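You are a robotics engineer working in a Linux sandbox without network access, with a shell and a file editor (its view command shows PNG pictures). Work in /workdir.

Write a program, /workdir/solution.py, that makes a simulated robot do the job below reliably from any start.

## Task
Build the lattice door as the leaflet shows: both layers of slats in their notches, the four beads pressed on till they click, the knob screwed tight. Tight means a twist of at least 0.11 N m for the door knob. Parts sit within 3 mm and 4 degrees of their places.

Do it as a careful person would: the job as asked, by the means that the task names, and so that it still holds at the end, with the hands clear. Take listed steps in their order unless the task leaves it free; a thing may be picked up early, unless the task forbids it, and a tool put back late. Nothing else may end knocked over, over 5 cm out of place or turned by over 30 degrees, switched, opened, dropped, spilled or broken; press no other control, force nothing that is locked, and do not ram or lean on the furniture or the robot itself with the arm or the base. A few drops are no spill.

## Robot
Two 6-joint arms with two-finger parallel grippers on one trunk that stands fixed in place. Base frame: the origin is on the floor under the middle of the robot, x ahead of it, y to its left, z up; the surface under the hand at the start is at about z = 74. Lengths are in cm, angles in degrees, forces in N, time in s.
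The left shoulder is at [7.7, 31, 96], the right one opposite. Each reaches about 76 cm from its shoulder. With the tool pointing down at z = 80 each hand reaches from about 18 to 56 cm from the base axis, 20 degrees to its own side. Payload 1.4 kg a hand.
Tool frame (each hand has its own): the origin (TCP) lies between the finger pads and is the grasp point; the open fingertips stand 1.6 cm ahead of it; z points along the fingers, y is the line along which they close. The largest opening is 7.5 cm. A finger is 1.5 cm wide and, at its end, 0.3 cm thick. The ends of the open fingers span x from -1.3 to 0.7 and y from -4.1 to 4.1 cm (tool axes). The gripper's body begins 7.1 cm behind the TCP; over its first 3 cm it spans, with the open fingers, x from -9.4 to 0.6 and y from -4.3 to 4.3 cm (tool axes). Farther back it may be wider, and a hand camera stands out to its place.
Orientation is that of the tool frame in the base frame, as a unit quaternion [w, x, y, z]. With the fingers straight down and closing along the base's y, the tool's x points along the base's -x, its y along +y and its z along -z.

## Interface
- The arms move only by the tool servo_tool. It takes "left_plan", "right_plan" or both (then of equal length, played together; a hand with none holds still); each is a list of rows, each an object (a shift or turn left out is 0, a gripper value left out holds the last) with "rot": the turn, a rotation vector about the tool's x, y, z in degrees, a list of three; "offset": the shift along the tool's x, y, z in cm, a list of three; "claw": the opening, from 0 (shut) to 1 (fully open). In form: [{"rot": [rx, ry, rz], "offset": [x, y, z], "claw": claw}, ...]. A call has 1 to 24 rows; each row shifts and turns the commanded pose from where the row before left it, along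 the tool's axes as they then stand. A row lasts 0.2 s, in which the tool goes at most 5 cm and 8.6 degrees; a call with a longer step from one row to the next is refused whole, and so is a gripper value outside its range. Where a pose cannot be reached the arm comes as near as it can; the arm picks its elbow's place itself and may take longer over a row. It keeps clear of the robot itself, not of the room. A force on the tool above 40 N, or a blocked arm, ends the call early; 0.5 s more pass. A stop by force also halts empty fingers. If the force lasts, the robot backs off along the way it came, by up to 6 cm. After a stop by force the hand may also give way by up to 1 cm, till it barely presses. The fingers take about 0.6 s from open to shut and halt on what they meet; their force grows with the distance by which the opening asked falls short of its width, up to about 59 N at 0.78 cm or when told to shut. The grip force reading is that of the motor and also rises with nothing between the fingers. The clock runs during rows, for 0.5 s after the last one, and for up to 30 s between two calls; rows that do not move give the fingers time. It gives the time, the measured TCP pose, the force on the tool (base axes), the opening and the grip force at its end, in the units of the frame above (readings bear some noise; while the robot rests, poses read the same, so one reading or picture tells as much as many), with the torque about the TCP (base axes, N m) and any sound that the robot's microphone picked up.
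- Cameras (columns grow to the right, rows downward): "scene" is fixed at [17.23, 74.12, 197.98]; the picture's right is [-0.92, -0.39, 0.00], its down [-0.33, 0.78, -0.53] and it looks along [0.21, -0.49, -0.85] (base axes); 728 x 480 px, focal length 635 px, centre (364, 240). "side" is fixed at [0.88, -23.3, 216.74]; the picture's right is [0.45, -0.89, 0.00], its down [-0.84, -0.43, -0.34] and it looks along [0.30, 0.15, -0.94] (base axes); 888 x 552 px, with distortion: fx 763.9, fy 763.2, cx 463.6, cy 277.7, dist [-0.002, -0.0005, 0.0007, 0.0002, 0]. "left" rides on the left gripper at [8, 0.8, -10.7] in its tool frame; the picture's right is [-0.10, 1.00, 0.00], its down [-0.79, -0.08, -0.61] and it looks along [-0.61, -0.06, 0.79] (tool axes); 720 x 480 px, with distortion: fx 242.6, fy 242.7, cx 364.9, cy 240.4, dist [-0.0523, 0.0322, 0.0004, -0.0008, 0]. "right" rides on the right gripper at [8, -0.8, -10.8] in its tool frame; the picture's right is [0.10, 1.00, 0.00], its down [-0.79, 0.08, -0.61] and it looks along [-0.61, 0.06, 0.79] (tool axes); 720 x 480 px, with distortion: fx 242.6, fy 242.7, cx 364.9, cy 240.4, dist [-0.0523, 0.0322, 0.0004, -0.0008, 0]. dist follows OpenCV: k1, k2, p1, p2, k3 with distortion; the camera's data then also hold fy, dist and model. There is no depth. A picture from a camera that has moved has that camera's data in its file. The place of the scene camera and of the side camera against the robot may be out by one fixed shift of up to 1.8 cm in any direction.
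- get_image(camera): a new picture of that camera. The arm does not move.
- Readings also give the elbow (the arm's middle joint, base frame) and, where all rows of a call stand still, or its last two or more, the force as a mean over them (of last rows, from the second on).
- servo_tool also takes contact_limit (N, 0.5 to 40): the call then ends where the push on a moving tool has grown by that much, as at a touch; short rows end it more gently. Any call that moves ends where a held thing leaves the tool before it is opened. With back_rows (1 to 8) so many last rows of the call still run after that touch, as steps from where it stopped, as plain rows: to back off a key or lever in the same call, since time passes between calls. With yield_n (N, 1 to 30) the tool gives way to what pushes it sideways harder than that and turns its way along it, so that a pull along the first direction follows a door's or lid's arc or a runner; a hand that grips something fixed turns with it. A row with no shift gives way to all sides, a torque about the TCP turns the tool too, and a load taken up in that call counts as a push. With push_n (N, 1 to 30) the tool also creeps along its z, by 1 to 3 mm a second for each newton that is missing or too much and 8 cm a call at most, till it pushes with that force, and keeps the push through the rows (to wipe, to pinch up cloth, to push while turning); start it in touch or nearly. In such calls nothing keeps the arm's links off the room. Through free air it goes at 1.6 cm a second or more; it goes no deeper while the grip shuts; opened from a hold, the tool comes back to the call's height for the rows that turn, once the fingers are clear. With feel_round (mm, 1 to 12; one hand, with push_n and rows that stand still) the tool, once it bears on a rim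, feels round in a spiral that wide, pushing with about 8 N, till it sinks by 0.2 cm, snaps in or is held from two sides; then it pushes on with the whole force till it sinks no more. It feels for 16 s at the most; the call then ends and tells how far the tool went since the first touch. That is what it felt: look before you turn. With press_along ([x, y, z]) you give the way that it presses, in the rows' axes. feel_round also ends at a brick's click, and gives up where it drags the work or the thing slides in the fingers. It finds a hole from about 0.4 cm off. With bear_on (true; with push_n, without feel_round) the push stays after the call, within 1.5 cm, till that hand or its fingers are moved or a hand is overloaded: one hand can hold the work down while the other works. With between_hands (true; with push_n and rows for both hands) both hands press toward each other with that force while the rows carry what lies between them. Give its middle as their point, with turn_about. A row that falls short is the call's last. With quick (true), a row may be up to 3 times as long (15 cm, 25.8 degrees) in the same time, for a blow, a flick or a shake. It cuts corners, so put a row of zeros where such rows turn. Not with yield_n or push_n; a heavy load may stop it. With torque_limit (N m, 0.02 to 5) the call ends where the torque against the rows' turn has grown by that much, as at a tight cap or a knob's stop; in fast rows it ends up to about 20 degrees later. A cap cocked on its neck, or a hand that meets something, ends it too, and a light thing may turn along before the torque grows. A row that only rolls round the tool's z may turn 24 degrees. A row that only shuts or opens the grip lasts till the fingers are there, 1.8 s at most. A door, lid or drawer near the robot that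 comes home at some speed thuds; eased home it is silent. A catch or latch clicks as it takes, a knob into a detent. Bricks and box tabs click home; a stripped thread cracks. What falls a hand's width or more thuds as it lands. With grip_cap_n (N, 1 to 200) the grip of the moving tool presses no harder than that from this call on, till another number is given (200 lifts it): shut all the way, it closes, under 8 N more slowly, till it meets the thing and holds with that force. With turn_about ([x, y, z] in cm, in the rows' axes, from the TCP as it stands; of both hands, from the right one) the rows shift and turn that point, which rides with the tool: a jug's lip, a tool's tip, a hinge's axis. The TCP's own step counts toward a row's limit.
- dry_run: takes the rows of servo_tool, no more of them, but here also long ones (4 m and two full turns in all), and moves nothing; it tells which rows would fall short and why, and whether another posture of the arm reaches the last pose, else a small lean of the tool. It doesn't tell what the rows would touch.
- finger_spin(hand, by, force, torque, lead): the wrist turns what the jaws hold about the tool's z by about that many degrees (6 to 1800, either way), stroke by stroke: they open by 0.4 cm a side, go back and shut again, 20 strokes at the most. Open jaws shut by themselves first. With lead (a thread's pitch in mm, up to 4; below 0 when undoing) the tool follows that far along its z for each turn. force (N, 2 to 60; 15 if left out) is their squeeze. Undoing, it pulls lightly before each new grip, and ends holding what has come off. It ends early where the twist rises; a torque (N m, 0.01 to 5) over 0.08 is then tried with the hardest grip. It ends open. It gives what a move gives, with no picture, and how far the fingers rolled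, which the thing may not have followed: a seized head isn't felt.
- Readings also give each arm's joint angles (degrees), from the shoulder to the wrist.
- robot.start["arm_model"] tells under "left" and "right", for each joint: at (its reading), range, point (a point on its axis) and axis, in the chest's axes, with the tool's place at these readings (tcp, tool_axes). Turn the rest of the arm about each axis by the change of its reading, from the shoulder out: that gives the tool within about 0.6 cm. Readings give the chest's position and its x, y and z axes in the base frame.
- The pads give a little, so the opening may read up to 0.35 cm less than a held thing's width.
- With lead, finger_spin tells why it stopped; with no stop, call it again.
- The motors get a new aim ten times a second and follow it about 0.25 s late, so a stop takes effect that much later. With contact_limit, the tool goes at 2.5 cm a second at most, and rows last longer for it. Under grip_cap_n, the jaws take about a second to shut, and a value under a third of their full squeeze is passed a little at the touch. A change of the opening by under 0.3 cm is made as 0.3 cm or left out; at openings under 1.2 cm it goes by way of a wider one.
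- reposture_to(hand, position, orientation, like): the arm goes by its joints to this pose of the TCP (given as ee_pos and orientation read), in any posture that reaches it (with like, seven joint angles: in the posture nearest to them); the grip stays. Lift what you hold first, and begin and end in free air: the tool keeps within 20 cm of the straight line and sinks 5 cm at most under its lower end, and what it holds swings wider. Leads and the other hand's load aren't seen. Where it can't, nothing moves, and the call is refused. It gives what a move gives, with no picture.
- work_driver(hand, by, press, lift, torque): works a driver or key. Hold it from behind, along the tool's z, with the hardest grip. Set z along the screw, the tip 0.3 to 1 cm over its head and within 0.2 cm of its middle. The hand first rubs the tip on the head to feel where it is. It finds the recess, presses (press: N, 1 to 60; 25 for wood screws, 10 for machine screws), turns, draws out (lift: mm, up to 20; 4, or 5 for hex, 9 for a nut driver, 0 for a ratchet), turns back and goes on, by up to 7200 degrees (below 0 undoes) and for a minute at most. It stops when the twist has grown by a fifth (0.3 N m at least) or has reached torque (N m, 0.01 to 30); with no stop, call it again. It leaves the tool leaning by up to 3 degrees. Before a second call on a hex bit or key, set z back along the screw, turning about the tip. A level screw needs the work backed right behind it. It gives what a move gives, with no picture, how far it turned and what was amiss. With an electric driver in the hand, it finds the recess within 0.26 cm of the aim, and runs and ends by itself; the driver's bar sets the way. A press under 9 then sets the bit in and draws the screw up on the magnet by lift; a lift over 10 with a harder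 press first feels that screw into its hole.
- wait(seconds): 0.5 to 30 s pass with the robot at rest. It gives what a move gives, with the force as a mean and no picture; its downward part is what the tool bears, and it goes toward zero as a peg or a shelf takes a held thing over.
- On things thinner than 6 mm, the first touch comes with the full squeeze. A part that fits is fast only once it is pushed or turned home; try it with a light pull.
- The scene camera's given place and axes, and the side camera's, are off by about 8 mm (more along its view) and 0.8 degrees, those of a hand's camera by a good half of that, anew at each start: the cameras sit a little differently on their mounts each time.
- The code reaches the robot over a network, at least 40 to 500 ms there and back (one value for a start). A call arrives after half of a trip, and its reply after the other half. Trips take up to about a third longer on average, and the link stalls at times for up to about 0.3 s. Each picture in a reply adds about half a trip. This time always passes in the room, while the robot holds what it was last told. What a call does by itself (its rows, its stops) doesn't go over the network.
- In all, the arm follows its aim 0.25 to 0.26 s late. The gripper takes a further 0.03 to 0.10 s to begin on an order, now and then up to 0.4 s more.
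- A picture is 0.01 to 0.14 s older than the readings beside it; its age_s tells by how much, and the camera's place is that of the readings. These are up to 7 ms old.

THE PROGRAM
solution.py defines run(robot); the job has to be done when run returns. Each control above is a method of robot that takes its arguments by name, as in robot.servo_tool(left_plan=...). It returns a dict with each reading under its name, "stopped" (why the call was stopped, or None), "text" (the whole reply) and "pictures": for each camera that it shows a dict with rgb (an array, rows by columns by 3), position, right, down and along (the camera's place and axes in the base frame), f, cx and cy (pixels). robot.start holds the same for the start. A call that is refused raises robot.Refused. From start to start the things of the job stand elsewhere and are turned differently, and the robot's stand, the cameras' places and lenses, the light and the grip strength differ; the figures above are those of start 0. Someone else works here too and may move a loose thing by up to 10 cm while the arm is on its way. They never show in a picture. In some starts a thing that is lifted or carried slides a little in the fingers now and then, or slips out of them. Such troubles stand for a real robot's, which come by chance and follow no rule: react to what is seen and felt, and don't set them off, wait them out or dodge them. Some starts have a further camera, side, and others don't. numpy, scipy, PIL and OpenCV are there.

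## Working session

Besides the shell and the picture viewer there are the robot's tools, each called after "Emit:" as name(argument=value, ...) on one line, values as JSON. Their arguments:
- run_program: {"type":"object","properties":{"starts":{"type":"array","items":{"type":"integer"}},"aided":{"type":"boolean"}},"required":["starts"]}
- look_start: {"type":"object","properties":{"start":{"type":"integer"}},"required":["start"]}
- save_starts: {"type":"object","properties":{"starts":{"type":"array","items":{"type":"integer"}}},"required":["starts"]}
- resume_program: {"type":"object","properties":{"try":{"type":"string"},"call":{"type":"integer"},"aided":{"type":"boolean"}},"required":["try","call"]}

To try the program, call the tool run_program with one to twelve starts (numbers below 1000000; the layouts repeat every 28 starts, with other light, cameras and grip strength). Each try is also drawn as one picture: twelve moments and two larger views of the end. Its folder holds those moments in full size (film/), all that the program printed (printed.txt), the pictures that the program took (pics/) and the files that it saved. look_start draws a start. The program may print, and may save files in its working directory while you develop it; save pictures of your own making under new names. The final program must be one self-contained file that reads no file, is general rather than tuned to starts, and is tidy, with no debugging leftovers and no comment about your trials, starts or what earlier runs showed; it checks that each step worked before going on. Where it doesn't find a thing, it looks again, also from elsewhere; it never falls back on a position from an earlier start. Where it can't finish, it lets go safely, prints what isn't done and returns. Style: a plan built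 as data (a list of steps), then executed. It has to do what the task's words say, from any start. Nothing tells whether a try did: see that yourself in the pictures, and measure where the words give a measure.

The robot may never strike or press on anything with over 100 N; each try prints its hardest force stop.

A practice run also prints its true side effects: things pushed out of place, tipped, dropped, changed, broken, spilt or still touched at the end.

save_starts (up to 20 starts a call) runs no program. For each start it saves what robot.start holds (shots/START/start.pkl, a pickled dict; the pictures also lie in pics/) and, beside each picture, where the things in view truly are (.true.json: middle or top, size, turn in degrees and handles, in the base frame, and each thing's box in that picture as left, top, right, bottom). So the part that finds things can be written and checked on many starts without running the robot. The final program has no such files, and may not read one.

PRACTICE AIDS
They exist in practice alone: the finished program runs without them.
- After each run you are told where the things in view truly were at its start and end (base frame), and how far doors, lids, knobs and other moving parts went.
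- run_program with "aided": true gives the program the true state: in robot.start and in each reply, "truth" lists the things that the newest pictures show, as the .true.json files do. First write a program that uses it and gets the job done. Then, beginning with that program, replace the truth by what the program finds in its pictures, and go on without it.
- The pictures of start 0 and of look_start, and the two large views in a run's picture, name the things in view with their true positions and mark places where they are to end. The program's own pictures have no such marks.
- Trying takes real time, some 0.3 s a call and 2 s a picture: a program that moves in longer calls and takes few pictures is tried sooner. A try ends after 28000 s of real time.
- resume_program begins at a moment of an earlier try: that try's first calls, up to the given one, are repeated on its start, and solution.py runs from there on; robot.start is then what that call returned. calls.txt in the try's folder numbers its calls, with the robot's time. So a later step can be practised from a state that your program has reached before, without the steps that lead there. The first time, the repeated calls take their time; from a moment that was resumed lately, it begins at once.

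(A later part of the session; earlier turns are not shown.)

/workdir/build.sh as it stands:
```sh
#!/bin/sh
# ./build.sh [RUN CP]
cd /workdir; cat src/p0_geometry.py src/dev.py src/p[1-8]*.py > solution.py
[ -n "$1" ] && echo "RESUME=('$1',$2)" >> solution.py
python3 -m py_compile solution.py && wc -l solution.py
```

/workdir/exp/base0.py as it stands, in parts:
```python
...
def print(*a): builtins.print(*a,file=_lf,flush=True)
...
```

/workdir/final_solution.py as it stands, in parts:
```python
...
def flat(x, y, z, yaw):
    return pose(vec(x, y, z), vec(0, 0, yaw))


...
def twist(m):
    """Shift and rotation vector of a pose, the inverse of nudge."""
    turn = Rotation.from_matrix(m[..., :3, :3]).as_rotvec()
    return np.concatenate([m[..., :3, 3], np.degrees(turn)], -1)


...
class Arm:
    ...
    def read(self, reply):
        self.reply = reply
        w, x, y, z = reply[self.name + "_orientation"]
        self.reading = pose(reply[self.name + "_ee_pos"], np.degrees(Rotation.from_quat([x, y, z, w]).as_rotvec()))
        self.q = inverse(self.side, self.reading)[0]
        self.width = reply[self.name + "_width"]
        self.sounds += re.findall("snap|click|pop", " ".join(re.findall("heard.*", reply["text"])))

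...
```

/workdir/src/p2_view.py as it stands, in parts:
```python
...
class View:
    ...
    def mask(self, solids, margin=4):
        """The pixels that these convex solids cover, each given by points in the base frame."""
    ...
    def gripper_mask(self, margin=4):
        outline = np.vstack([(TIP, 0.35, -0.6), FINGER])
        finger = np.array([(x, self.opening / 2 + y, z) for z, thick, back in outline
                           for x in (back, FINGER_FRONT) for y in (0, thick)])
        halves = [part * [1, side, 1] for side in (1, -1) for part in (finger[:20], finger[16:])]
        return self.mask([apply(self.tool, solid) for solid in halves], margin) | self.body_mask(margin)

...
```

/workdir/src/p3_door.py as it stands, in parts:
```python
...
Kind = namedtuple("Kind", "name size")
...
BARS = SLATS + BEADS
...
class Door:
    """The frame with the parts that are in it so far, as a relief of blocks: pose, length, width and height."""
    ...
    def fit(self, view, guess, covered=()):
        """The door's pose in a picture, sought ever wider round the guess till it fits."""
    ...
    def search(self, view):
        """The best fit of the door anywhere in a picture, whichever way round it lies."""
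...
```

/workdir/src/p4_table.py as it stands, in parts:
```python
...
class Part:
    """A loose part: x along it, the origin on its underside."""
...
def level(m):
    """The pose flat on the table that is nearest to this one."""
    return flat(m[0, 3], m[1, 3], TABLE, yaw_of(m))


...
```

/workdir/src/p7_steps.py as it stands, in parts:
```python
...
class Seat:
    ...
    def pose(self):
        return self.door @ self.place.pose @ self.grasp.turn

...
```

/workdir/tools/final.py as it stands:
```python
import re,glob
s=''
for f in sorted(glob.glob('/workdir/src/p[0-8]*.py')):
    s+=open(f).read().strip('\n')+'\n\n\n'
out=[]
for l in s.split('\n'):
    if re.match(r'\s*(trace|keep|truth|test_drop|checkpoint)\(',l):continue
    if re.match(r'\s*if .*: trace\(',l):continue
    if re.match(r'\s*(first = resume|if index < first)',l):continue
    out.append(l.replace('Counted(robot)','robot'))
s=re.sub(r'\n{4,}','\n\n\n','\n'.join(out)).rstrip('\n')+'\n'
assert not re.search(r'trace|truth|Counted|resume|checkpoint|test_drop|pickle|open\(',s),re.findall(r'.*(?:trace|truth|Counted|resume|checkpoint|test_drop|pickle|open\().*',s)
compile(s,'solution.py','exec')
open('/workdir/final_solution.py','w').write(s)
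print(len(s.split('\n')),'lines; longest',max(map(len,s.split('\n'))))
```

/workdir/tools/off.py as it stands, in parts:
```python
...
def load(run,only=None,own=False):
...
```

```bash
cd /workdir; grep -A7 "RAKE" runs/053_start344/log.txt | grep -E "RAKE|view|bar fit" | cut -c1-150; grep "found short slat" runs/053_start344/log.txt | tail -8; cat > exp/bf.py <<'E'
exec(open('/workdir/tools/off.py').read())
def trace(*a):pass
num=lambda s:[float(x) for x in re.findall(r'-?\d+\.?\d*',s)]
K={k.name:k for k in BARS}
def old(view,kind,guess,door,radii):
    hidden, spread, fits = view.gripper_mask() | view.mask([door.solid]), (1, 1, 0.01, 0.02, 0.02, 3), []
    height, width, length = sorted(kind.size)
    for shape, doubt in ((Kind(kind.name, (length, width, height)), 0), (Kind(kind.name, (length, height, width)), 0.1)):
        rough = view.fit(partial(bar_outline, shape), guess, spread, radii, hidden, by_colour=True)
        fine = view.fit(partial(bar_edges, shape), rough.pose, spread, (3, 2), hidden)
        fits.append(((rough.score + fine.score) / 2 - doubt, Part(shape, level(fine.pose))))
    return fits
n=0
for run in sorted(f[:-10] for f in glob.glob('/workdir/runs/05[13]*/views.pkl')):
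    L=open(run+'/log.txt').read().split('\n');jobs=[];found=[]
    for i,l in enumerate(L):
        if l.startswith('found'):m=re.match(r'found (\w+ \w+) \[(.*?)\] (\S+)',l);found.append((m[1],np.array(num(m[2])),float(m[3])))
        if l.startswith('====='):m=re.search(r'\] (\w+ \w+) \[(.*?)\]',l);cur=m and (m[1],np.array(num(m[2])))
        if l.startswith('IN THE'):cur=None
        if l.startswith('bar fit') and cur and cur[0] in K:
            f=[x for x in found if x[0]==cur[0] and norm(x[1]-cur[1])<0.05]
            if f:jobs.append((int(L[i-1].split()[1]),K[cur[0]],flat(*cur[1],74,f[-1][2])))
            cur=None
    door=Door();door.pose=pickle.load(open(run+'/cp_1.pkl','rb'))['door']
    arms,views=load(run,only=[j[0] for j in jobs],own=True)
    for v,(k,kind,g) in zip(views,jobs):
        a=old(v,kind,g,door,(16,10,6,4));b=old(v,kind,g,door,(32,20,12,6,4));n+=1
        A,B=(max(x,key=lambda f:f[0]) for x in (a,b))
        if A[0]<0.7 or B[0]>A[0]+0.04 or A[1].kind!=kind or (B[0]>A[0] and norm(A[1].pose[:2,3]-B[1].pose[:2,3])>.15):print(run[-3:],k,kind.name,g[:2,3],np.array([x[0] for x in a+b]),twist(inv(g)@A[1].pose)[[0,1,5]],twist(inv(g)@B[1].pose)[[0,1,5]],flush=True)
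print(n)
E
timeout 560 python3 exp/bf.py
```

```text
RAKE left Kind(name='short slat', size=(12.6, 1.8, 0.9)) 39.02 [70.25 19.66 75.33] [ 0.63 -0.1  -0.77] [-2.52  4.4   0.  ]
view 108 left
bar fit [0.01, -0.09] [-0.03  0.02  0.    0.    0.    0.84]
RAKE left Kind(name='short slat', size=(12.6, 1.8, 0.9)) 41.46 [72.02 13.85 75.25] [ 0.67 -0.17 -0.72] [-3.11  7.81  0.  ]
view 121 left
bar fit [0.82, 0.59] [ 0.15 -0.06  0.    0.    0.    0.63]
RAKE left Kind(name='short slat', size=(12.6, 1.8, 0.9)) 38.92 [69.88 19.81 75.39] [ 0.58 -0.09 -0.81] [-2.05  4.63  0.  ]
view 134 left
bar fit [0.86, 0.4] [ 0.43 -0.07  0.    0.    0.    0.55]
found short slat [ 67.19 -38.34] 162.00 gain 0.83 red 0.56 free 1.00
found short slat [73.77 24.76] 30.00 gain 0.86 red 0.55 free 1.00
found short slat [ 67.11 -38.57] 162.00 gain 0.82 red 0.55 free 0.99
found short slat [75.6  18.84] 30.00 gain 0.83 red 0.54 free 1.00
found short slat [ 67.01 -38.59] 160.50 gain 0.82 red 0.55 free 1.00
found short slat [73.85 24.63] 24.00 gain 0.83 red 0.55 free 1.00
found short slat [ 67.09 -38.59] 160.50 gain 0.83 red 0.55 free 0.99
found short slat [73.38 26.86] 16.50 gain 0.84 red 0.56 free 1.00
336 126 short slat [77.83 22.12] [ 0.24 -0.01  0.24  0.88] [-0.   -0.15  0.8 ] [ 0.31 -2.36  1.1 ]
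336 152 short slat [77.9  22.38] [0.25 0.83 0.97 0.85] [-0.16 -1.08  0.21] [ 0.24 -1.5   0.7 ]
341 108 long bead [54.01 41.56] [0.92 0.36 0.94 0.1 ] [ 0.02 -0.    0.59] [ 0.29 -0.    0.59]
344 108 short slat [73.77 24.76] [ 0.01 -0.09  0.01 -0.09] [-0.03  0.01  0.84] [-0.03  0.01  0.84]
345 122 long bead [ 44.44 -37.64] [0.93 0.35 1.   0.1 ] [-0.04  0.07 -1.45] [ 0.2   0.07 -1.44]
408
```

```bash
cd /workdir; ./build.sh; tail -2 solution.py; python3 tools/final.py; python3 -m pyflakes final_solution.py 2>&1 | head
```

```text
2042 solution.py
        print("The lattice door is built.")
    carry_out(Step("clear the hands", Bench.withdraw), bench, troubles)
1933 lines; longest 138
python3.13: No module named pyflakes
```

Emit:
run_program(starts=[348,349,350,351,352,353,354,355,356,357,358,359])

```text
start 348: the program ran to its end; ended at 1339 s after 787 calls; force stops 0; side effects: none; picture: runs/057_start348/film.png
truly, at the start (base frame, cm): door frame middle [46.7, -12.9, 75.8], turned 179.0 degrees; long slat middle [48.0, 4.5, 74.4], turned 0.0 degrees; medium slat middle [47.1, 10.0, 74.4], turned -1.0 degrees; medium slat middle [49.0, 13.5, 74.4], turned 0.0 degrees; short slat middle [39.4, 19.8, 74.4], turned 5.0 degrees; short slat middle [45.1, 40.8, 74.4], turned 127.0 degrees; long slat middle [50.3, -35.0, 74.4], turned -1.0 degrees; medium slat middle [50.0, -39.6, 74.4], turned 2.0 degrees; medium slat middle [49.0, -43.5, 74.4], turned 0.0 degrees; short slat middle [32.3, -49.0, 74.4], turned 101.0 degrees; short slat middle [62.4, -47.4, 74.4], turned -1.0 degrees; long bead middle [60.0, 19.3, 74.5], turned -8.0 degrees; short bead middle [45.5, 27.6, 74.5], turned -110.0 degrees; long bead middle [52.4, -52.5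, 74.5], turned 3.0 degrees; short bead middle [47.4, -71.4, 74.5], turned 170.0 degrees; door knob middle [29.1, 8.1, 75.2], turned -114.0 degrees
truly, at the end (base frame, cm): door frame middle [37.2, -27.1, 75.8], turned -179.0 degrees; long slat middle [37.5, -27.1, 76.1], turned -44.0 degrees; medium slat middle [40.3, -24.2, 76.1], turned -44.0 degrees; medium slat middle [34.8, -30.0, 76.1], turned -44.0 degrees; short slat middle [31.7, -21.5, 75.2], turned 46.0 degrees; short slat middle [43.1, -21.3, 76.1], turned 136.0 degrees; long slat middle [37.5, -27.1, 75.2], turned 46.0 degrees; medium slat middle [40.4, -29.8, 75.2], turned 46.0 degrees; medium slat middle [34.6, -24.3, 75.2], turned 46.0 degrees; short slat middle [43.3, -32.6, 75.2], turned -134.0 degrees; short slat middle [32.1, -32.9, 76.1], turned -44.0 degrees; long bead middle [37.3, -17.1, 77.1], turned 1.0 degrees; short bead middle [27.5, -27.3, 77.1], turned -179.0 degrees; long bead middle [37.7, -37.1, 77.1], turned 1.0 degrees; short bead middle [47.5, -26.9, 77.1], turned 1.0 degrees; door knob middle [50.3, -26.8, 78.3], turned 136.0 degrees
lay one upper short slat: the short slat has slid in the fingers
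The lattice door is built.

start 349: the program ran to its end; ended at 1370 s after 719 calls; force stops 0; side effects: none; picture: runs/057_start349/film.png
truly, at the start (base frame, cm): door frame middle [51.4, 0.9, 75.8], turned -94.0 degrees; long slat middle [56.7, 21.9, 74.4], turned -12.0 degrees; medium slat middle [32.4, 35.3, 74.4], turned 88.0 degrees; medium slat middle [56.6, 28.9, 74.4], turned 0.0 degrees; short slat middle [42.7, 33.7, 74.4], turned 1.0 degrees; short slat middle [59.5, 33.4, 74.4], turned -7.0 degrees; long slat middle [51.2, -17.9, 74.4], turned 3.0 degrees; medium slat middle [57.0, -23.3, 74.4], turned -3.0 degrees; medium slat middle [56.8, -27.9, 74.4], turned -4.0 degrees; short slat middle [40.0, -28.2, 74.4], turned -102.0 degrees; short slat middle [60.8, -33.1, 74.4], turned 9.0 degrees; long bead middle [53.0, 38.0, 74.5], turned 0.0 degrees; short bead middle [45.5, 54.8, 74.5], turned -175.0 degrees; long bead middle [51.1, -38.7, 74.5], turned 1.0 degrees; short bead middle [59.2, -54.4, 74.5], turned 140.0 degrees; door knob middle [61.1, 50.8, 75.2], turned 170.0 degrees
truly, at the end (base frame, cm): door frame middle [43.7, 1.1, 75.8], turned -93.0 degrees; long slat middle [43.8, 1.4, 75.2], turned -48.0 degrees; medium slat middle [40.8, -1.2, 75.2], turned -48.0 degrees; medium slat middle [46.7, 4.1, 75.2], turned -48.0 degrees; short slat middle [38.5, 7.4, 76.1], turned 42.0 degrees; short slat middle [49.8, 6.8, 75.2], turned -48.0 degrees; long slat middle [43.7, 1.4, 76.1], turned 42.0 degrees; medium slat middle [46.4, -1.6, 76.1], turned 41.0 degrees; medium slat middle [41.1, 4.4, 76.1], turned 42.0 degrees; short slat middle [37.7, -3.9, 75.2], turned 132.0 degrees; short slat middle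 [49.1, -4.6, 76.1], turned 42.0 degrees; long bead middle [33.8, 2.0, 77.1], turned -93.0 degrees; short bead middle [44.3, 11.4, 77.1], turned 86.0 degrees; long bead middle [53.7, 0.8, 77.1], turned 87.0 degrees; short bead middle [43.2, -8.6, 77.1], turned 87.0 degrees; door knob middle [44.5, 14.2, 78.3], turned 111.0 degrees
The lattice door is built.

start 350: the program ran to its end; ended at 1426 s after 702 calls; force stops 0; side effects: none; picture: runs/057_start350/film.png
truly, at the start (base frame, cm): door frame middle [44.1, -3.6, 75.8], turned -88.0 degrees; long slat middle [43.0, 14.5, 74.4], turned 0.0 degrees; medium slat middle [41.6, 19.9, 74.4], turned 1.0 degrees; medium slat middle [44.0, 23.5, 74.4], turned 0.0 degrees; short slat middle [35.5, 28.2, 74.4], turned -4.0 degrees; short slat middle [65.2, 38.1, 74.4], turned -172.0 degrees; long slat middle [47.5, -23.2, 74.4], turned -7.0 degrees; medium slat middle [39.9, -30.2, 74.4], turned -8.0 degrees; medium slat middle [52.6, -56.5, 74.4], turned 174.0 degrees; short slat middle [35.5, -43.5, 74.4], turned 69.0 degrees; short slat middle [26.1, -17.0, 74.4], turned -94.0 degrees; long bead middle [43.0, 33.0, 74.5], turned 0.0 degrees; short bead middle [35.0, 49.5, 74.5], turned 62.0 degrees; long bead middle [63.8, -34.6, 74.5], turned 171.0 degrees; short bead middle [58.7, -44.3, 74.5], turned -84.0 degrees; door knob middle [46.1, 38.4, 75.2], turned 160.0 degrees
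truly, at the end (base frame, cm): door frame middle [41.5, -3.7, 75.8], turned -89.0 degrees; long slat middle [41.5, -3.3, 75.2], turned -44.0 degrees; medium slat middle [38.6, -0.6, 76.1], turned 46.0 degrees; medium slat middle [44.3, -0.4, 75.2], turned -44.0 degrees; short slat middle [47.0, 2.5, 75.2], turned -44.0 degrees; short slat middle [35.7, 2.2, 76.1], turned -134.0 degrees; long slat middle [41.5, -3.3, 76.1], turned 46.0 degrees; medium slat middle [38.8, -6.2, 75.2], turned -44.0 degrees; medium slat middle [44.4, -6.1, 76.1], turned -134.0 degrees; short slat middle [36.0, -9.1, 75.2], turned 136.0 degrees; short slat middle [47.3, -8.8, 76.1], turned -134.0 degrees; long bead middle [31.5, -3.6, 77.1], turned -89.0 degrees; short bead middle [41.3, 6.7, 77.1], turned 92.0 degrees; long bead middle [51.5, -3.1, 77.1], turned -89.0 degrees; short bead middle [41.7, -13.3, 77.1], turned -89.0 degrees; door knob middle [41.2, 9.5, 78.3], turned 94.0 degrees
The lattice door is built.

start 351: the program ran to its end; ended at 1359 s after 739 calls; force stops 0; side effects: none; picture: runs/057_start351/film.png
truly, at the start (base frame, cm): door frame middle [34.3, 0.2, 75.8], turned -89.0 degrees; long slat middle [38.8, 17.6, 74.4], turned 1.0 degrees; medium slat middle [41.4, 24.3, 74.4], turned -1.0 degrees; medium slat middle [39.0, 28.5, 74.4], turned 0.0 degrees; short slat middle [22.9, 31.7, 74.4], turned 97.0 degrees; short slat middle [59.2, 32.2, 74.4], turned 173.0 degrees; long slat middle [30.2, -19.1, 74.4], turned -178.0 degrees; medium slat middle [36.4, -23.7, 74.4], turned 4.0 degrees; medium slat middle [34.1, -28.6, 74.4], turned -2.0 degrees; short slat middle [56.7, -50.8, 74.4], turned -27.0 degrees; short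 slat middle [52.4, -30.0, 74.4], turned 12.0 degrees; long bead middle [41.1, 39.3, 74.5], turned 177.0 degrees; short bead middle [33.2, 54.2, 74.5], turned 141.0 degrees; long bead middle [36.2, -38.3, 74.5], turned 0.0 degrees; short bead middle [43.4, -43.0, 74.5], turned -88.0 degrees; door knob middle [21.8, 43.4, 75.2], turned 179.0 degrees
truly, at the end (base frame, cm): door frame middle [38.1, 0.3, 75.8], turned -89.0 degrees; long slat middle [38.1, 0.6, 76.1], turned 46.0 degrees; medium slat middle [40.9, 3.5, 75.2], turned -45.0 degrees; medium slat middle [35.2, 3.4, 76.1], turned 46.0 degrees; short slat middle [43.9, -4.9, 76.1], turned 46.0 degrees; short slat middle [43.7, 6.4, 75.2], turned 135.0 degrees; long slat middle [38.1, 0.6, 75.2], turned -44.0 degrees; medium slat middle [35.3, -2.3, 75.2], turned 136.0 degrees; medium slat middle [41.0, -2.2, 76.1], turned 46.0 degrees; short slat middle [32.3, 6.2, 76.1], turned 45.0 degrees; short slat middle [32.5, -5.1, 75.2], turned -44.0 degrees; long bead middle [48.1, 0.8, 77.1], turned 91.0 degrees; short bead middle [38.0, 10.6, 77.1], turned 91.0 degrees; long bead middle [28.1, 0.5, 77.1], turned 91.0 degrees; short bead middle [38.2, -9.4, 77.1], turned -89.0 degrees; door knob middle [38.0, 13.4, 78.3], turned -40.0 degrees
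The lattice door is built.

start 352: the program ran to its end; ended at 1299 s after 760 calls; force stops 0; side effects: none; picture: runs/057_start352/film.png
truly, at the start (base frame, cm): door frame middle [44.4, 4.3, 75.8], turned 95.0 degrees; long slat middle [52.3, 23.7, 74.4], turned 4.0 degrees; medium slat middle [59.2, 56.2, 74.4], turned -34.0 degrees; medium slat middle [57.9, 32.8, 74.4], turned 8.0 degrees; short slat middle [39.0, 36.7, 74.4], turned 4.0 degrees; short slat middle [27.6, 44.2, 74.4], turned 98.0 degrees; long slat middle [46.8, -14.0, 74.4], turned 2.0 degrees; medium slat middle [48.2, -18.0, 74.4], turned 0.0 degrees; medium slat middle [63.6, -24.4, 74.4], turned -164.0 degrees; short slat middle [43.2, -23.7, 74.4], turned 12.0 degrees; short slat middle [34.2, -33.2, 74.4], turned -41.0 degrees; long bead middle [49.3, 42.8, 74.5], turned -2.0 degrees; short bead middle [72.0, 41.0, 74.5], turned 78.0 degrees; long bead middle [46.6, -47.4, 74.5], turned -25.0 degrees; short bead middle [62.9, -32.8, 74.5], turned -98.0 degrees; door knob middle [37.1, 30.8, 75.2], turned 99.0 degrees
truly, at the end (base frame, cm): door frame middle [41.7, 4.0, 75.8], turned 96.0 degrees; long slat middle [41.7, 3.7, 75.2], turned -39.0 degrees; medium slat middle [38.6, 6.1, 76.1], turned 51.0 degrees; medium slat middle [44.2, 6.8, 75.2], turned -39.0 degrees; short slat middle [46.8, 9.9, 75.2], turned -39.0 degrees; short slat middle [35.5, 8.6, 76.1], turned 51.0 degrees; long slat middle [41.8, 3.6, 76.1], turned 51.0 degrees; medium slat middle [39.2, 0.6, 75.2], turned -39.0 degrees; medium slat middle [44.9, 1.1, 76.1], turned -129.0 degrees; short slat middle [48.0, -1.4, 76.1], turned 51.0 degrees; short slat middle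 [36.7, -2.6, 75.2], turned -39.0 degrees; long bead middle [51.7, 4.7, 77.1], turned -84.0 degrees; short bead middle [40.7, 13.6, 77.1], turned 96.0 degrees; long bead middle [31.8, 2.6, 77.1], turned 96.0 degrees; short bead middle [42.8, -6.3, 77.1], turned -84.0 degrees; door knob middle [43.1, -9.1, 78.3], turned 55.0 degrees
press on one short bead: the short bead has slid in the fingers
The lattice door is built.

start 353: the program ran to its end; ended at 1370 s after 770 calls; force stops 0; side effects: none; picture: runs/057_start353/film.png
truly, at the start (base frame, cm): door frame middle [45.4, 0.7, 75.8], turned -92.0 degrees; long slat middle [42.6, 18.7, 74.4], turned 2.0 degrees; medium slat middle [34.8, 22.7, 74.4], turned 0.0 degrees; medium slat middle [49.9, 27.9, 74.4], turned 3.0 degrees; short slat middle [30.0, 33.5, 74.4], turned -130.0 degrees; short slat middle [48.4, 32.1, 74.4], turned 2.0 degrees; long slat middle [40.8, -18.6, 74.4], turned -4.0 degrees; medium slat middle [55.1, -23.9, 74.4], turned -176.0 degrees; medium slat middle [43.1, -28.9, 74.4], turned -4.0 degrees; short slat middle [28.9, -33.8, 74.4], turned 179.0 degrees; short slat middle [52.9, -46.0, 74.4], turned -36.0 degrees; long bead middle [56.9, 38.0, 74.5], turned 6.0 degrees; short bead middle [42.1, 47.6, 74.5], turned 114.0 degrees; long bead middle [67.9, -35.3, 74.5], turned -1.0 degrees; short bead middle [36.7, -39.0, 74.5], turned -85.0 degrees; door knob middle [43.9, 56.7, 75.2], turned 169.0 degrees
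truly, at the end (base frame, cm): door frame middle [41.6, 0.6, 75.8], turned -90.0 degrees; long slat middle [41.6, 0.9, 75.2], turned -45.0 degrees; medium slat middle [38.8, 3.8, 76.1], turned 45.0 degrees; medium slat middle [44.4, 3.8, 75.2], turned -45.0 degrees; short slat middle [35.9, 6.6, 76.1], turned -135.0 degrees; short slat middle [47.4, 6.6, 75.2], turned -45.0 degrees; long slat middle [41.6, 0.9, 76.1], turned 45.0 degrees; medium slat middle [44.4, -1.9, 76.1], turned -135.0 degrees; medium slat middle [38.7, -1.8, 75.2], turned -45.0 degrees; short slat middle [35.9, -4.7, 75.2], turned 135.0 degrees; short slat middle [47.2, -4.8, 76.1], turned 45.0 degrees; long bead middle [31.6, 1.0, 77.1], turned -90.0 degrees; short bead middle [41.7, 11.0, 77.1], turned 89.0 degrees; long bead middle [51.6, 0.9, 77.1], turned 89.0 degrees; short bead middle [41.5, -9.0, 77.1], turned -90.0 degrees; door knob middle [41.7, 13.8, 78.3], turned 41.0 degrees
lay one upper short slat: the short slat has slid in the fingers
press on one long bead: stopped in row 6 (left hand): the held thing left the tool; the commanded pose is now the measured one
The lattice door is built.

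start 354: the program ran to its end; ended at 1291 s after 683 calls; force stops 0; side effects: none; picture: runs/057_start354/film.png
truly, at the start (base frame, cm): door frame middle [50.1, -13.8, 75.8], turned -92.0 degrees; long slat middle [51.5, 41.3, 74.4], turned -173.0 degrees; medium slat middle [43.7, 7.6, 74.4], turned -14.0 degrees; medium slat middle [45.5, 14.0, 74.4], turned -3.0 degrees; short slat middle [36.1, 33.4, 74.4], turned -22.0 degrees; short slat middle [56.0, 18.0, 74.4], turned 0.0 degrees; long slat middle [49.6, -33.9, 74.4], turned 3.0 degrees; medium slat middle [46.0, -39.0, 74.4], turned 0.0 degrees; medium slat middle [54.1, -42.5, 74.4], turned -180.0 degrees; short slat middle [38.4, -48.6, 74.4], turned -21.0 degrees; short slat middle [62.9, -47.5, 74.4], turned 7.0 degrees; long bead middle [51.3, 22.5, 74.5], turned 1.0 degrees; short bead middle [55.9, 32.3, 74.5], turned 90.0 degrees; long bead middle [56.8, -62.1, 74.5], turned 5.0 degrees; short bead middle [42.1, -55.7, 74.5], turned 88.0 degrees; door knob middle [30.0, 24.9, 75.2], turned -166.0 degrees
truly, at the end (base frame, cm): door frame middle [42.2, -12.2, 75.8], turned -92.0 degrees; long slat middle [42.3, -11.9, 75.2], turned 133.0 degrees; medium slat middle [44.9, -14.8, 76.1], turned 43.0 degrees; medium slat middle [39.3, -14.6, 75.2], turned -47.0 degrees; short slat middle [36.8, -6.0, 76.1], turned 43.0 degrees; short slat middle [48.1, -6.4, 75.2], turned -47.0 degrees; long slat middle [42.3, -11.9, 76.1], turned 43.0 degrees; medium slat middle [45.2, -9.2, 75.2], turned -47.0 degrees; medium slat middle [39.6, -9.0, 76.1], turned -137.0 degrees; short slat middle [36.3, -17.3, 75.2], turned -47.0 degrees; short slat middle [47.6,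 -17.8, 76.1], turned 43.0 degrees; long bead middle [32.2, -11.5, 77.1], turned -92.0 degrees; short bead middle [42.6, -1.9, 77.1], turned 88.0 degrees; long bead middle [52.2, -12.3, 77.1], turned 88.0 degrees; short bead middle [41.9, -21.9, 77.1], turned 88.0 degrees; door knob middle [42.7, 0.9, 78.3], turned -168.0 degrees
The lattice door is built.

start 355: the program ran to its end; ended at 2232 s after 1017 calls; force stops 0; side effects: none; picture: runs/057_start355/film.png
truly, at the start (base frame, cm): door frame middle [46.3, -8.8, 75.8], turned -179.0 degrees; long slat middle [50.1, 12.5, 74.4], turned -5.0 degrees; medium slat middle [28.8, 3.7, 74.4], turned 90.0 degrees; medium slat middle [52.9, 18.4, 74.4], turned -3.0 degrees; short slat middle [30.7, 25.9, 74.4], turned 119.0 degrees; short slat middle [65.8, 23.7, 74.4], turned 0.0 degrees; long slat middle [45.9, -28.3, 74.4], turned 6.0 degrees; medium slat middle [48.8, -34.2, 74.4], turned 5.0 degrees; medium slat middle [66.7, -41.6, 74.4], turned 10.0 degrees; short slat middle [47.4, -40.8, 74.4], turned 0.0 degrees; short slat middle [65.9, -59.4, 74.4], turned 1.0 degrees; long bead middle [48.0, 28.0, 74.5], turned 0.0 degrees; short bead middle [61.4, 38.7, 74.5], turned 80.0 degrees; long bead middle [48.0, -48.0, 74.5], turned 0.0 degrees; short bead middle [50.3, -52.4, 74.5], turned -87.0 degrees; door knob middle [43.4, 23.7, 75.2], turned 173.0 degrees
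truly, at the end (base frame, cm): door frame middle [37.4, -21.7, 75.8], turned -179.0 degrees; long slat middle [37.7, -21.7, 76.1], turned -44.0 degrees; medium slat middle [34.9, -18.9, 75.2], turned 46.0 degrees; medium slat middle [40.5, -18.8, 76.1], turned -44.0 degrees; short slat middle [32.0, -16.1, 75.2], turned 46.0 degrees; short slat middle [43.3, -15.9, 76.1], turned -44.0 degrees; long slat middle [37.7, -21.7, 75.2], turned 46.0 degrees; medium slat middle [40.6, -24.5, 75.2], turned 46.0 degrees; medium slat middle [35.0, -24.5, 76.1], turned -44.0 degrees; short slat middle [43.5, -27.2, 75.2], turned 46.0 degrees; short slat middle [32.2, -27.4, 76.1], turned -44.0 degrees; long bead middle [37.5, -11.7, 77.1], turned 1.0 degrees; short bead middle [27.7, -21.9, 77.1], turned 1.0 degrees; long bead middle [37.9, -31.7, 77.1], turned 1.0 degrees; short bead middle [47.7, -21.5, 77.1], turned 1.0 degrees; door knob middle [50.5, -21.5, 78.3], turned -15.0 degrees
lay one lower long slat: the fingers missed the long slat
lay one upper short slat: the short slat has slid in the fingers
press on one short bead: the short bead has slid in the fingers
press on one short bead: the short bead does not click
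The lattice door is built.

start 356: the program ran to its end; ended at 1784 s after 929 calls; force stops 0; side effects: none; picture: runs/057_start356/film.png
truly, at the start (base frame, cm): door frame middle [48.0, -10.9, 75.8], turned -90.0 degrees; long slat middle [37.8, 9.9, 74.4], turned 178.0 degrees; medium slat middle [43.1, 14.3, 74.4], turned 1.0 degrees; medium slat middle [43.2, 19.1, 74.4], turned 2.0 degrees; short slat middle [29.1, 19.5, 74.4], turned -88.0 degrees; short slat middle [52.4, 23.9, 74.4], turned 2.0 degrees; long slat middle [53.7, -29.8, 74.4], turned -178.0 degrees; medium slat middle [43.4, -34.3, 74.4], turned -3.0 degrees; medium slat middle [44.6, -39.7, 74.4], turned -4.0 degrees; short slat middle [46.9, -57.2, 74.4], turned -85.0 degrees; short slat middle [51.5, -44.7, 74.4], turned 178.0 degrees; long bead middle [44.6, 28.7, 74.5], turned -1.0 degrees; short bead middle [46.6, 35.3, 74.5], turned -80.0 degrees; long bead middle [36.2, -54.6, 74.5], turned -97.0 degrees; short bead middle [26.4, -38.9, 74.5], turned 6.0 degrees; door knob middle [68.2, 23.0, 75.2], turned 173.0 degrees
truly, at the end (base frame, cm): door frame middle [41.4, -10.8, 75.8], turned -90.0 degrees; long slat middle [41.3, -10.5, 76.1], turned -135.0 degrees; medium slat middle [38.5, -13.4, 75.2], turned -45.0 degrees; medium slat middle [44.2, -7.7, 75.2], turned -45.0 degrees; short slat middle [47.1, -4.8, 75.2], turned -45.0 degrees; short slat middle [35.7, -4.8, 76.1], turned 45.0 degrees; long slat middle [41.3, -10.5, 75.2], turned 135.0 degrees; medium slat middle [38.5, -7.7, 76.1], turned 45.0 degrees; medium slat middle [44.1, -13.3, 76.1], turned 45.0 degrees; short slat middle [46.9, -16.2, 76.1], turned 45.0 degrees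; short slat middle [35.6, -16.1, 75.2], turned 135.0 degrees; long bead middle [31.4, -10.4, 77.1], turned -91.0 degrees; short bead middle [41.4, -0.5, 77.1], turned -91.0 degrees; long bead middle [51.4, -10.6, 77.1], turned 90.0 degrees; short bead middle [41.3, -20.5, 77.1], turned 90.0 degrees; door knob middle [41.4, 2.3, 78.3], turned -136.0 degrees
lay one lower short slat: the short slat has slid in the fingers
lay one upper medium slat: the medium slat is not where it was
The lattice door is built.

start 357: the program ran to its end; ended at 2017 s after 937 calls; force stops 0; side effects: none; picture: runs/057_start357/film.png
truly, at the start (base frame, cm): door frame middle [53.5, -8.0, 75.8], turned -91.0 degrees; long slat middle [49.3, 12.0, 74.4], turned -7.0 degrees; medium slat middle [42.1, 45.6, 74.4], turned -10.0 degrees; medium slat middle [56.8, 18.5, 74.4], turned 7.0 degrees; short slat middle [33.4, 29.0, 74.4], turned 95.0 degrees; short slat middle [61.0, 23.0, 74.4], turned 0.0 degrees; long slat middle [50.7, -29.1, 74.4], turned -3.0 degrees; medium slat middle [52.1, -34.3, 74.4], turned 2.0 degrees; medium slat middle [54.0, -38.5, 74.4], turned 0.0 degrees; short slat middle [47.4, -48.1, 74.4], turned 2.0 degrees; short slat middle [66.0, -43.4, 74.4], turned 13.0 degrees; long bead middle [53.5, 27.7, 74.5], turned 5.0 degrees; short bead middle [68.1, 43.0, 74.5], turned 69.0 degrees; long bead middle [45.6, -54.2, 74.5], turned -7.0 degrees; short bead middle [73.7, -54.3, 74.5], turned 53.0 degrees; door knob middle [40.1, 34.8, 75.2], turned -175.0 degrees
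truly, at the end (base frame, cm): door frame middle [44.0, -6.8, 75.8], turned -91.0 degrees; long slat middle [44.0, -6.5, 75.2], turned -46.0 degrees; medium slat middle [47.0, -3.7, 75.2], turned -47.0 degrees; medium slat middle [41.2, -9.3, 75.2], turned -46.0 degrees; short slat middle [38.6, -0.7, 76.1], turned 44.0 degrees; short slat middle [49.9, -1.0, 75.2], turned -47.0 degrees; long slat middle [44.1, -6.6, 76.1], turned 44.0 degrees; medium slat middle [41.3, -3.6, 76.1], turned 44.0 degrees; medium slat middle [46.8, -9.5, 76.1], turned 44.0 degrees; short slat middle [38.3, -12.1, 75.2], turned -46.0 degrees; short slat middle [49.6, -12.3, 76.1], turned 44.0 degrees; long bead middle [34.0, -6.3, 77.1], turned -91.0 degrees; short bead middle [44.3, 3.5, 77.1], turned 88.0 degrees; long bead middle [54.0, -6.8, 77.1], turned 89.0 degrees; short bead middle [43.8, -16.5, 77.1], turned 89.0 degrees; door knob middle [44.4, 6.3, 78.3], turned 157.0 degrees
press on one short bead: the fingers missed the short bead
press on one short bead: stopped in row 6 (right hand): the held thing left the tool; the commanded pose is now the measured one
screw the knob tight: stopped in row 5 (left hand): the held thing left the tool; the commanded pose is now the measured one
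The lattice door is built.

start 358: the program ran to its end; ended at 1517 s after 797 calls; force stops 0; side effects: none; picture: runs/057_start358/film.png
truly, at the start (base frame, cm): door frame middle [41.9, 0.7, 75.8], turned -6.0 degrees; long slat middle [51.7, 24.2, 74.4], turned 1.0 degrees; medium slat middle [68.7, 32.3, 74.4], turned 178.0 degrees; medium slat middle [45.6, 28.7, 74.4], turned -1.0 degrees; short slat middle [41.2, 33.0, 74.4], turned -3.0 degrees; short slat middle [63.6, 8.3, 74.4], turned 70.0 degrees; long slat middle [43.6, -22.5, 74.4], turned -1.0 degrees; medium slat middle [30.3, -35.7, 74.4], turned -95.0 degrees; medium slat middle [44.7, -28.1, 74.4], turned 178.0 degrees; short slat middle [40.9, -37.5, 74.4], turned -17.0 degrees; short slat middle [64.5, -28.0, 74.4], turned 3.0 degrees; long bead middle [49.0, 37.7, 74.5], turned 3.0 degrees; short bead middle [68.5, 46.3, 74.5], turned -117.0 degrees; long bead middle [58.5, -52.3, 74.5], turned 25.0 degrees; short bead middle [61.5, -38.1, 74.5], turned -95.0 degrees; door knob middle [41.5, 53.9, 75.2], turned 113.0 degrees
truly, at the end (base frame, cm): door frame middle [41.7, 0.6, 75.8], turned -6.0 degrees; long slat middle [41.3, 0.6, 76.1], turned -51.0 degrees; medium slat middle [44.4, 3.1, 76.1], turned 129.0 degrees; medium slat middle [38.8, 3.7, 75.2], turned 39.0 degrees; short slat middle [36.3, 6.9, 75.2], turned 39.0 degrees; short slat middle [47.5, 5.6, 76.1], turned -51.0 degrees; long slat middle [41.3, 0.6, 75.2], turned 39.0 degrees; medium slat middle [38.3, -2.0, 76.1], turned 129.0 degrees; medium slat middle [43.9, -2.5, 75.2], turned -141.0 degrees; short slat middle [46.4, -5.6, 75.2], turned 39.0 degrees; short slat middle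 [35.1, -4.4, 76.1], turned -50.0 degrees; long bead middle [42.4, 10.5, 77.1], turned -6.0 degrees; short bead middle [51.3, -0.4, 77.1], turned 174.0 degrees; long bead middle [40.4, -9.3, 77.1], turned -6.0 degrees; short bead middle [31.4, 1.6, 77.1], turned -6.0 degrees; door knob middle [28.6, 1.9, 78.3], turned -19.0 degrees
The lattice door is built.

start 359: the program ran to its end; ended at 1695 s after 908 calls; force stops 0; side effects: none; picture: runs/057_start359/film.png
truly, at the start (base frame, cm): door frame middle [46.4, -11.6, 75.8], turned -92.0 degrees; long slat middle [40.8, 9.8, 74.4], turned 1.0 degrees; medium slat middle [41.0, 14.0, 74.4], turned 0.0 degrees; medium slat middle [45.8, 6.3, 74.4], turned 179.0 degrees; short slat middle [30.2, 21.7, 74.4], turned 8.0 degrees; short slat middle [53.2, 20.5, 74.4], turned -20.0 degrees; long slat middle [41.6, -29.4, 74.4], turned -1.0 degrees; medium slat middle [41.0, -34.0, 74.4], turned 0.0 degrees; medium slat middle [45.9, -38.2, 74.4], turned -179.0 degrees; short slat middle [33.0, -44.8, 74.4], turned 1.0 degrees; short slat middle [49.8, -44.5, 74.4], turned 3.0 degrees; long bead middle [41.1, 28.6, 74.5], turned -6.0 degrees; short bead middle [44.6, 40.9, 74.5], turned -103.0 degrees; long bead middle [43.3, -49.2, 74.5], turned -4.0 degrees; short bead middle [54.0, -63.9, 74.5], turned 44.0 degrees; door knob middle [29.4, 35.8, 75.2], turned 138.0 degrees
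truly, at the end (base frame, cm): door frame middle [42.3, -10.9, 75.8], turned -93.0 degrees; long slat middle [42.2, -10.6, 76.1], turned 43.0 degrees; medium slat middle [45.2, -7.9, 75.2], turned -47.0 degrees; medium slat middle [45.0, -13.6, 76.1], turned -137.0 degrees; short slat middle [36.9, -4.7, 76.1], turned 43.0 degrees; short slat middle [48.2, -5.2, 75.2], turned -48.0 degrees; long slat middle [42.3, -10.6, 75.2], turned -48.0 degrees; medium slat middle [39.6, -7.7, 76.1], turned 43.0 degrees; medium slat middle [39.3, -13.3, 75.2], turned 133.0 degrees; short slat middle [36.4, -16.0, 75.2], turned -47.0 degrees; short slat middle [47.7, -16.6, 76.1], turned 43.0 degrees; long bead middle [32.3, -10.1, 77.1], turned -93.0 degrees; short bead middle [42.7, -0.6, 77.1], turned -93.0 degrees; long bead middle [52.3, -11.0, 77.1], turned 87.0 degrees; short bead middle [41.8, -20.6, 77.1], turned 88.0 degrees; door knob middle [42.8, 2.2, 78.3], turned 180.0 degrees
lay one upper long slat: the long slat has slid in the fingers
lay one upper medium slat: stopped in row 6 (right hand): the held thing left the tool; the commanded pose is now the measured one
screw the knob tight: the knob does not get tight
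screw the knob tight: the knob does not get tight
The lattice door is built.
```

```bash
cd /workdir; ls; grep -E "knob|stroke|tight|Trouble" runs/057_start359/log.txt | head -100
```

```text
__pycache__
build.sh
exp
final_045.py
final_047.py
final_solution.py
pics
runs
shots
solution.py
src
src_old1
src_old10
src_old2
src_old3
src_old4
src_old5
src_old6
src_old7
src_old8
src_old9
start0
tools
v
knobs [(11.2, array([29.67, 36.05]))]
knob fit lying knob [ -0.14  -0.01 -41.51] contrast 1.60 [1581, 1590, 1859, 1666, 1663, 1661, 1856, 1858]
knobs [(12.2, array([29.72, 35.95]))]
knob fit lying knob [ -0.17   0.07 -42.47] contrast 1.61 [1534, 1544, 1805, 1621, 1624, 1621, 1804, 1803]
    raise Trouble(f"the {kind.name} has slid in the fingers")
<run_path>.Trouble: the long slat has slid in the fingers
knobs [(11.5, array([29.67, 36.01]))]
knob fit lying knob [ -0.15  -0.04 317.6 ] contrast 1.60 [1511, 1515, 1768, 1594, 1585, 1588, 1769, 1769]
    raise Trouble(reason)
<run_path>.Trouble: stopped in row 6 (right hand): the held thing left the tool; the commanded pose is now the measured one
knobs [(10.6, array([29.73, 36.  ]))]
knob fit lying knob [ -0.18  -0.04 318.16] contrast 1.61 [1488, 1500, 1768, 1586, 1590, 1595, 1770, 1769]
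===== knob [-12.8   0. ] lying knob [29.56 35.96] 5.74 left [  0.72   0.     1.8    3.14  -0.   179.97] SPOT lying knob [34.5 25. ] -90.00
knob fit lying knob [  0.01  -0.12 359.74] contrast 1.67 [3168, 3302, 3860, 3861, 3298, 3297, 3310, 3862]
===== knob [-12.8   0. ] lying knob [34.5 25. ] 11.76 right [ 1.24 -0.    1.59 -0.   42.   -0.  ] SPOT knob [29.5 20. ] 135.00
knob fit lying knob [-0.15  0.09  2.44] contrast 1.60 [3664, 4073, 5340, 5340, 4555, 4552, 4553, 5339]
===== knob [-12.8   0. ] knob [29.5 20. ] 2.17 left [ 0.25 -0.    3.15 -0.    0.   -0.  ]
knob fit knob [-0.21 -0.2   0.  ] contrast 1.62 [3038, 2837, 2201, 2199, 2244, 2237, 2233, 2148]
stroke 0 [0.   0.01 0.  ] [-0.41  0.14 -0.41  0.27 -0.25 44.88] [0.29 0.73 0.2 ]
TROUBLE screw the knob tight Traceback (most recent call last):
  File "solution.py", line 1939, in screw_knob
    raise Trouble("the knob does not get tight")
<run_path>.Trouble: the knob does not get tight
knobs []
knobs []
TROUBLE screw the knob tight Traceback (most recent call last):
  File "solution.py", line 1939, in screw_knob
    raise Trouble("the knob does not get tight")
<run_path>.Trouble: the knob does not get tight
knobs [(12.3, array([43.67, 11.79]))]
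knob fit lying knob [-0.34  0.21  4.53] contrast 1.68 [2012, 2031, 2287, 2289, 2091, 2082, 2091, 2287]
===== knob [-12.8   0. ] lying knob [43.34 12.  ] 5.68 left [   0.68    0.      1.8     3.14    0.   -179.97] SPOT lying knob [34.5 25. ] -90.00
knob fit lying knob [ -0.13  -0.03 360.3 ] contrast 1.69 [3414, 3566, 4052, 4054, 3504, 3501, 3500, 4056]
===== knob [-12.8   0. ] lying knob [34.5 25. ] 11.77 right [ 1.24 -0.    1.59 -0.   42.   -0.  ] SPOT knob [29.5 20. ] 135.00
knob fit lying knob [ -0.12  -0.45 358.25] contrast 1.58 [3502, 3818, 5229, 5230, 4391, 4385, 2323, 5231]
===== knob [-12.8   0. ] knob [29.5 20. ] 2.18 left [ 0.25 -0.    3.15 -0.    0.   -0.  ]
knob fit knob [-0.23  0.    0.  ] contrast 1.62 [2961, 2754, 2120, 2109, 2195, 2192, 2187, 2113]
stroke 0 [0.   0.01 0.05] [-0.33  0.08  0.35  0.25  0.32 44.8 ] [0.45 0.76 0.2 ]
stroke 1 [0.09 0.03 0.05] [-0.07  0.11  0.17 -0.04  0.49 44.57] [0.14 0.31 0.08]
stroke 2 [0.01 0.05 0.04] [ 0.24  0.4   0.11 -0.52  0.97 44.79] [0.18 0.34 0.08]
stroke 3 [0.02 0.06 0.02] [ 0.15  0.42  0.18 -0.35  1.25 44.68] [0.15 0.42 0.08]
stroke 4 [0.03 0.09 0.08] [ 0.09  0.35  0.11 -0.49  0.85 44.68] [0.24 0.39 0.09]
stroke 5 [0.02 0.04 0.06] [ 0.02  0.35  0.12 -0.35  1.25 44.56] [0.22 0.47 0.05]
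stroke 6 [0.01 0.07 0.04] [ 0.02  0.26  0.07 -0.06  0.6  44.68] [0.17 0.44 0.04]
stroke 7 [0.01 0.02 0.07] [-0.03  0.2   0.01  0.08  0.52 44.57] [0.14 0.4  0.07]
stroke 8 [0.02 0.04 0.06] [ 0.03  0.36  0.16 -0.32  1.14 44.57] [0.21 0.38 0.06]
stroke 9 [0.05 0.02 0.07] [ 0.08  0.37  0.13 -0.29  1.02 44.91] [0.23 0.44 0.04]
stroke 10 [0.   0.05 0.06] [ 0.01  0.26  0.02  0.02  0.74 44.68] [0.15 0.39 0.05]
stroke 11 [0.06 0.08 0.08] [ 0.11  0.3   0.02 -0.52  0.97 44.79] [0.16 0.39 0.05]
stroke 12 [0.01 0.1  0.06] [ 0.07  0.29  0.11 -0.06  0.6  44.8 ] [0.14 0.34 0.06]
stroke 13 [0.07 0.05 0.01] [ 0.13  0.37  0.07 -0.32  1.14 44.43] [0.15 0.36 0.06]
stroke 14 [0.1  0.02 0.05] [ 0.14  0.32  0.08 -0.26  0.91 44.91] [0.13 0.39 0.08]
stroke 15 [ 0.06 -0.03  0.06] [ 0.09  0.31  0.06 -0.43  1.11 44.91] [0.19 0.34 0.03]
stroke 16 [0.06 0.04 0.05] [ 0.09  0.32  0.18 -0.37  0.88 44.79] [0.19 0.34 0.06]
stroke 17 [0.02 0.05 0.  ] [ 0.17  0.38  0.12 -0.66  1.05 44.68] [0.25 0.32 0.06]
stroke 18 [-0.02  0.03 -0.01] [ 0.07  0.27  0.09 -0.37  0.88 44.91] [0.19 0.33 0.04]
stroke 19 [0.06 0.09 0.04] [ 0.12  0.38  0.19 -0.32  1.14 44.57] [0.14 0.34 0.02]
stroke 20 [0.06 0.1  0.05] [ 0.11  0.37  0.19 -0.06  0.6  44.68] [0.12 0.37 0.06]
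stroke 21 [0.06 0.03 0.04] [ 0.1   0.31  0.17 -0.38  0.88 44.57] [0.11 0.37 0.1 ]
stroke 22 [ 0.09  0.08 -0.02] [ 0.11  0.4   0.11 -0.4   0.99 44.68] [0.15 0.36 0.1 ]
stroke 23 [0.01 0.04 0.06] [ 0.19  0.41  0.08 -0.63  1.42 44.68] [0.17 0.38 0.08]
tight [0.06 0.03 0.13 0.43] [ 0.05  0.27  0.12 -0.16  0.94 42.25]
```

```bash
cd /workdir; wc -l src/*.py final_solution.py; cat tools/final.py; cat build.sh; ls runs | tail -15; ls runs/057_start359
```

```text
    70 src/dev.py
   133 src/p0_geometry.py
   127 src/p1_arm.py
   156 src/p2_view.py
   241 src/p3_door.py
   239 src/p4_table.py
   352 src/p5_reach.py
   341 src/p6_job.py
   344 src/p7_steps.py
    39 src/p8_plan.py
  1932 final_solution.py
  3974 total
import re,glob
s=''
for f in sorted(glob.glob('/workdir/src/p[0-8]*.py')):
    s+=open(f).read().strip('\n')+'\n\n\n'
out=[]
for l in s.split('\n'):
    if re.match(r'\s*(trace|keep|truth|test_drop|checkpoint)\(',l):continue
    if re.match(r'\s*if .*: trace\(',l):continue
    if re.match(r'\s*(first = resume|if index < first)',l):continue
    out.append(l.replace('Counted(robot)','robot'))
s=re.sub(r'\n{4,}','\n\n\n','\n'.join(out)).rstrip('\n')+'\n'
assert not re.search(r'trace|truth|Counted|resume|checkpoint|test_drop|pickle|open\(',s),re.findall(r'.*(?:trace|truth|Counted|resume|checkpoint|test_drop|pickle|open\().*',s)
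compile(s,'solution.py','exec')
open('/workdir/final_solution.py','w').write(s)
print(len(s.split('\n')),'lines; longest',max(map(len,s.split('\n'))))
#!/bin/sh
# ./build.sh [RUN CP]
cd /workdir; cat src/p0_geometry.py src/dev.py src/p[1-8]*.py > solution.py
[ -n "$1" ] && echo "RESUME=('$1',$2)" >> solution.py
python3 -m py_compile solution.py && wc -l solution.py
054_start339
055_start339
056_start339
057_start348
057_start349
057_start350
057_start351
057_start352
057_start353
057_start354
057_start355
057_start356
057_start357
057_start358
057_start359
calls.txt
cp_0.pkl
cp_1.pkl
cp_10.pkl
cp_11.pkl
cp_12.pkl
cp_13.pkl
cp_14.pkl
cp_15.pkl
cp_16.pkl
cp_17.pkl
cp_2.pkl
cp_3.pkl
cp_4.pkl
cp_5.pkl
cp_6.pkl
cp_7.pkl
cp_8.pkl
cp_9.pkl
film
film.png
log.txt
pics
printed.txt
solution.py
views.pkl
```

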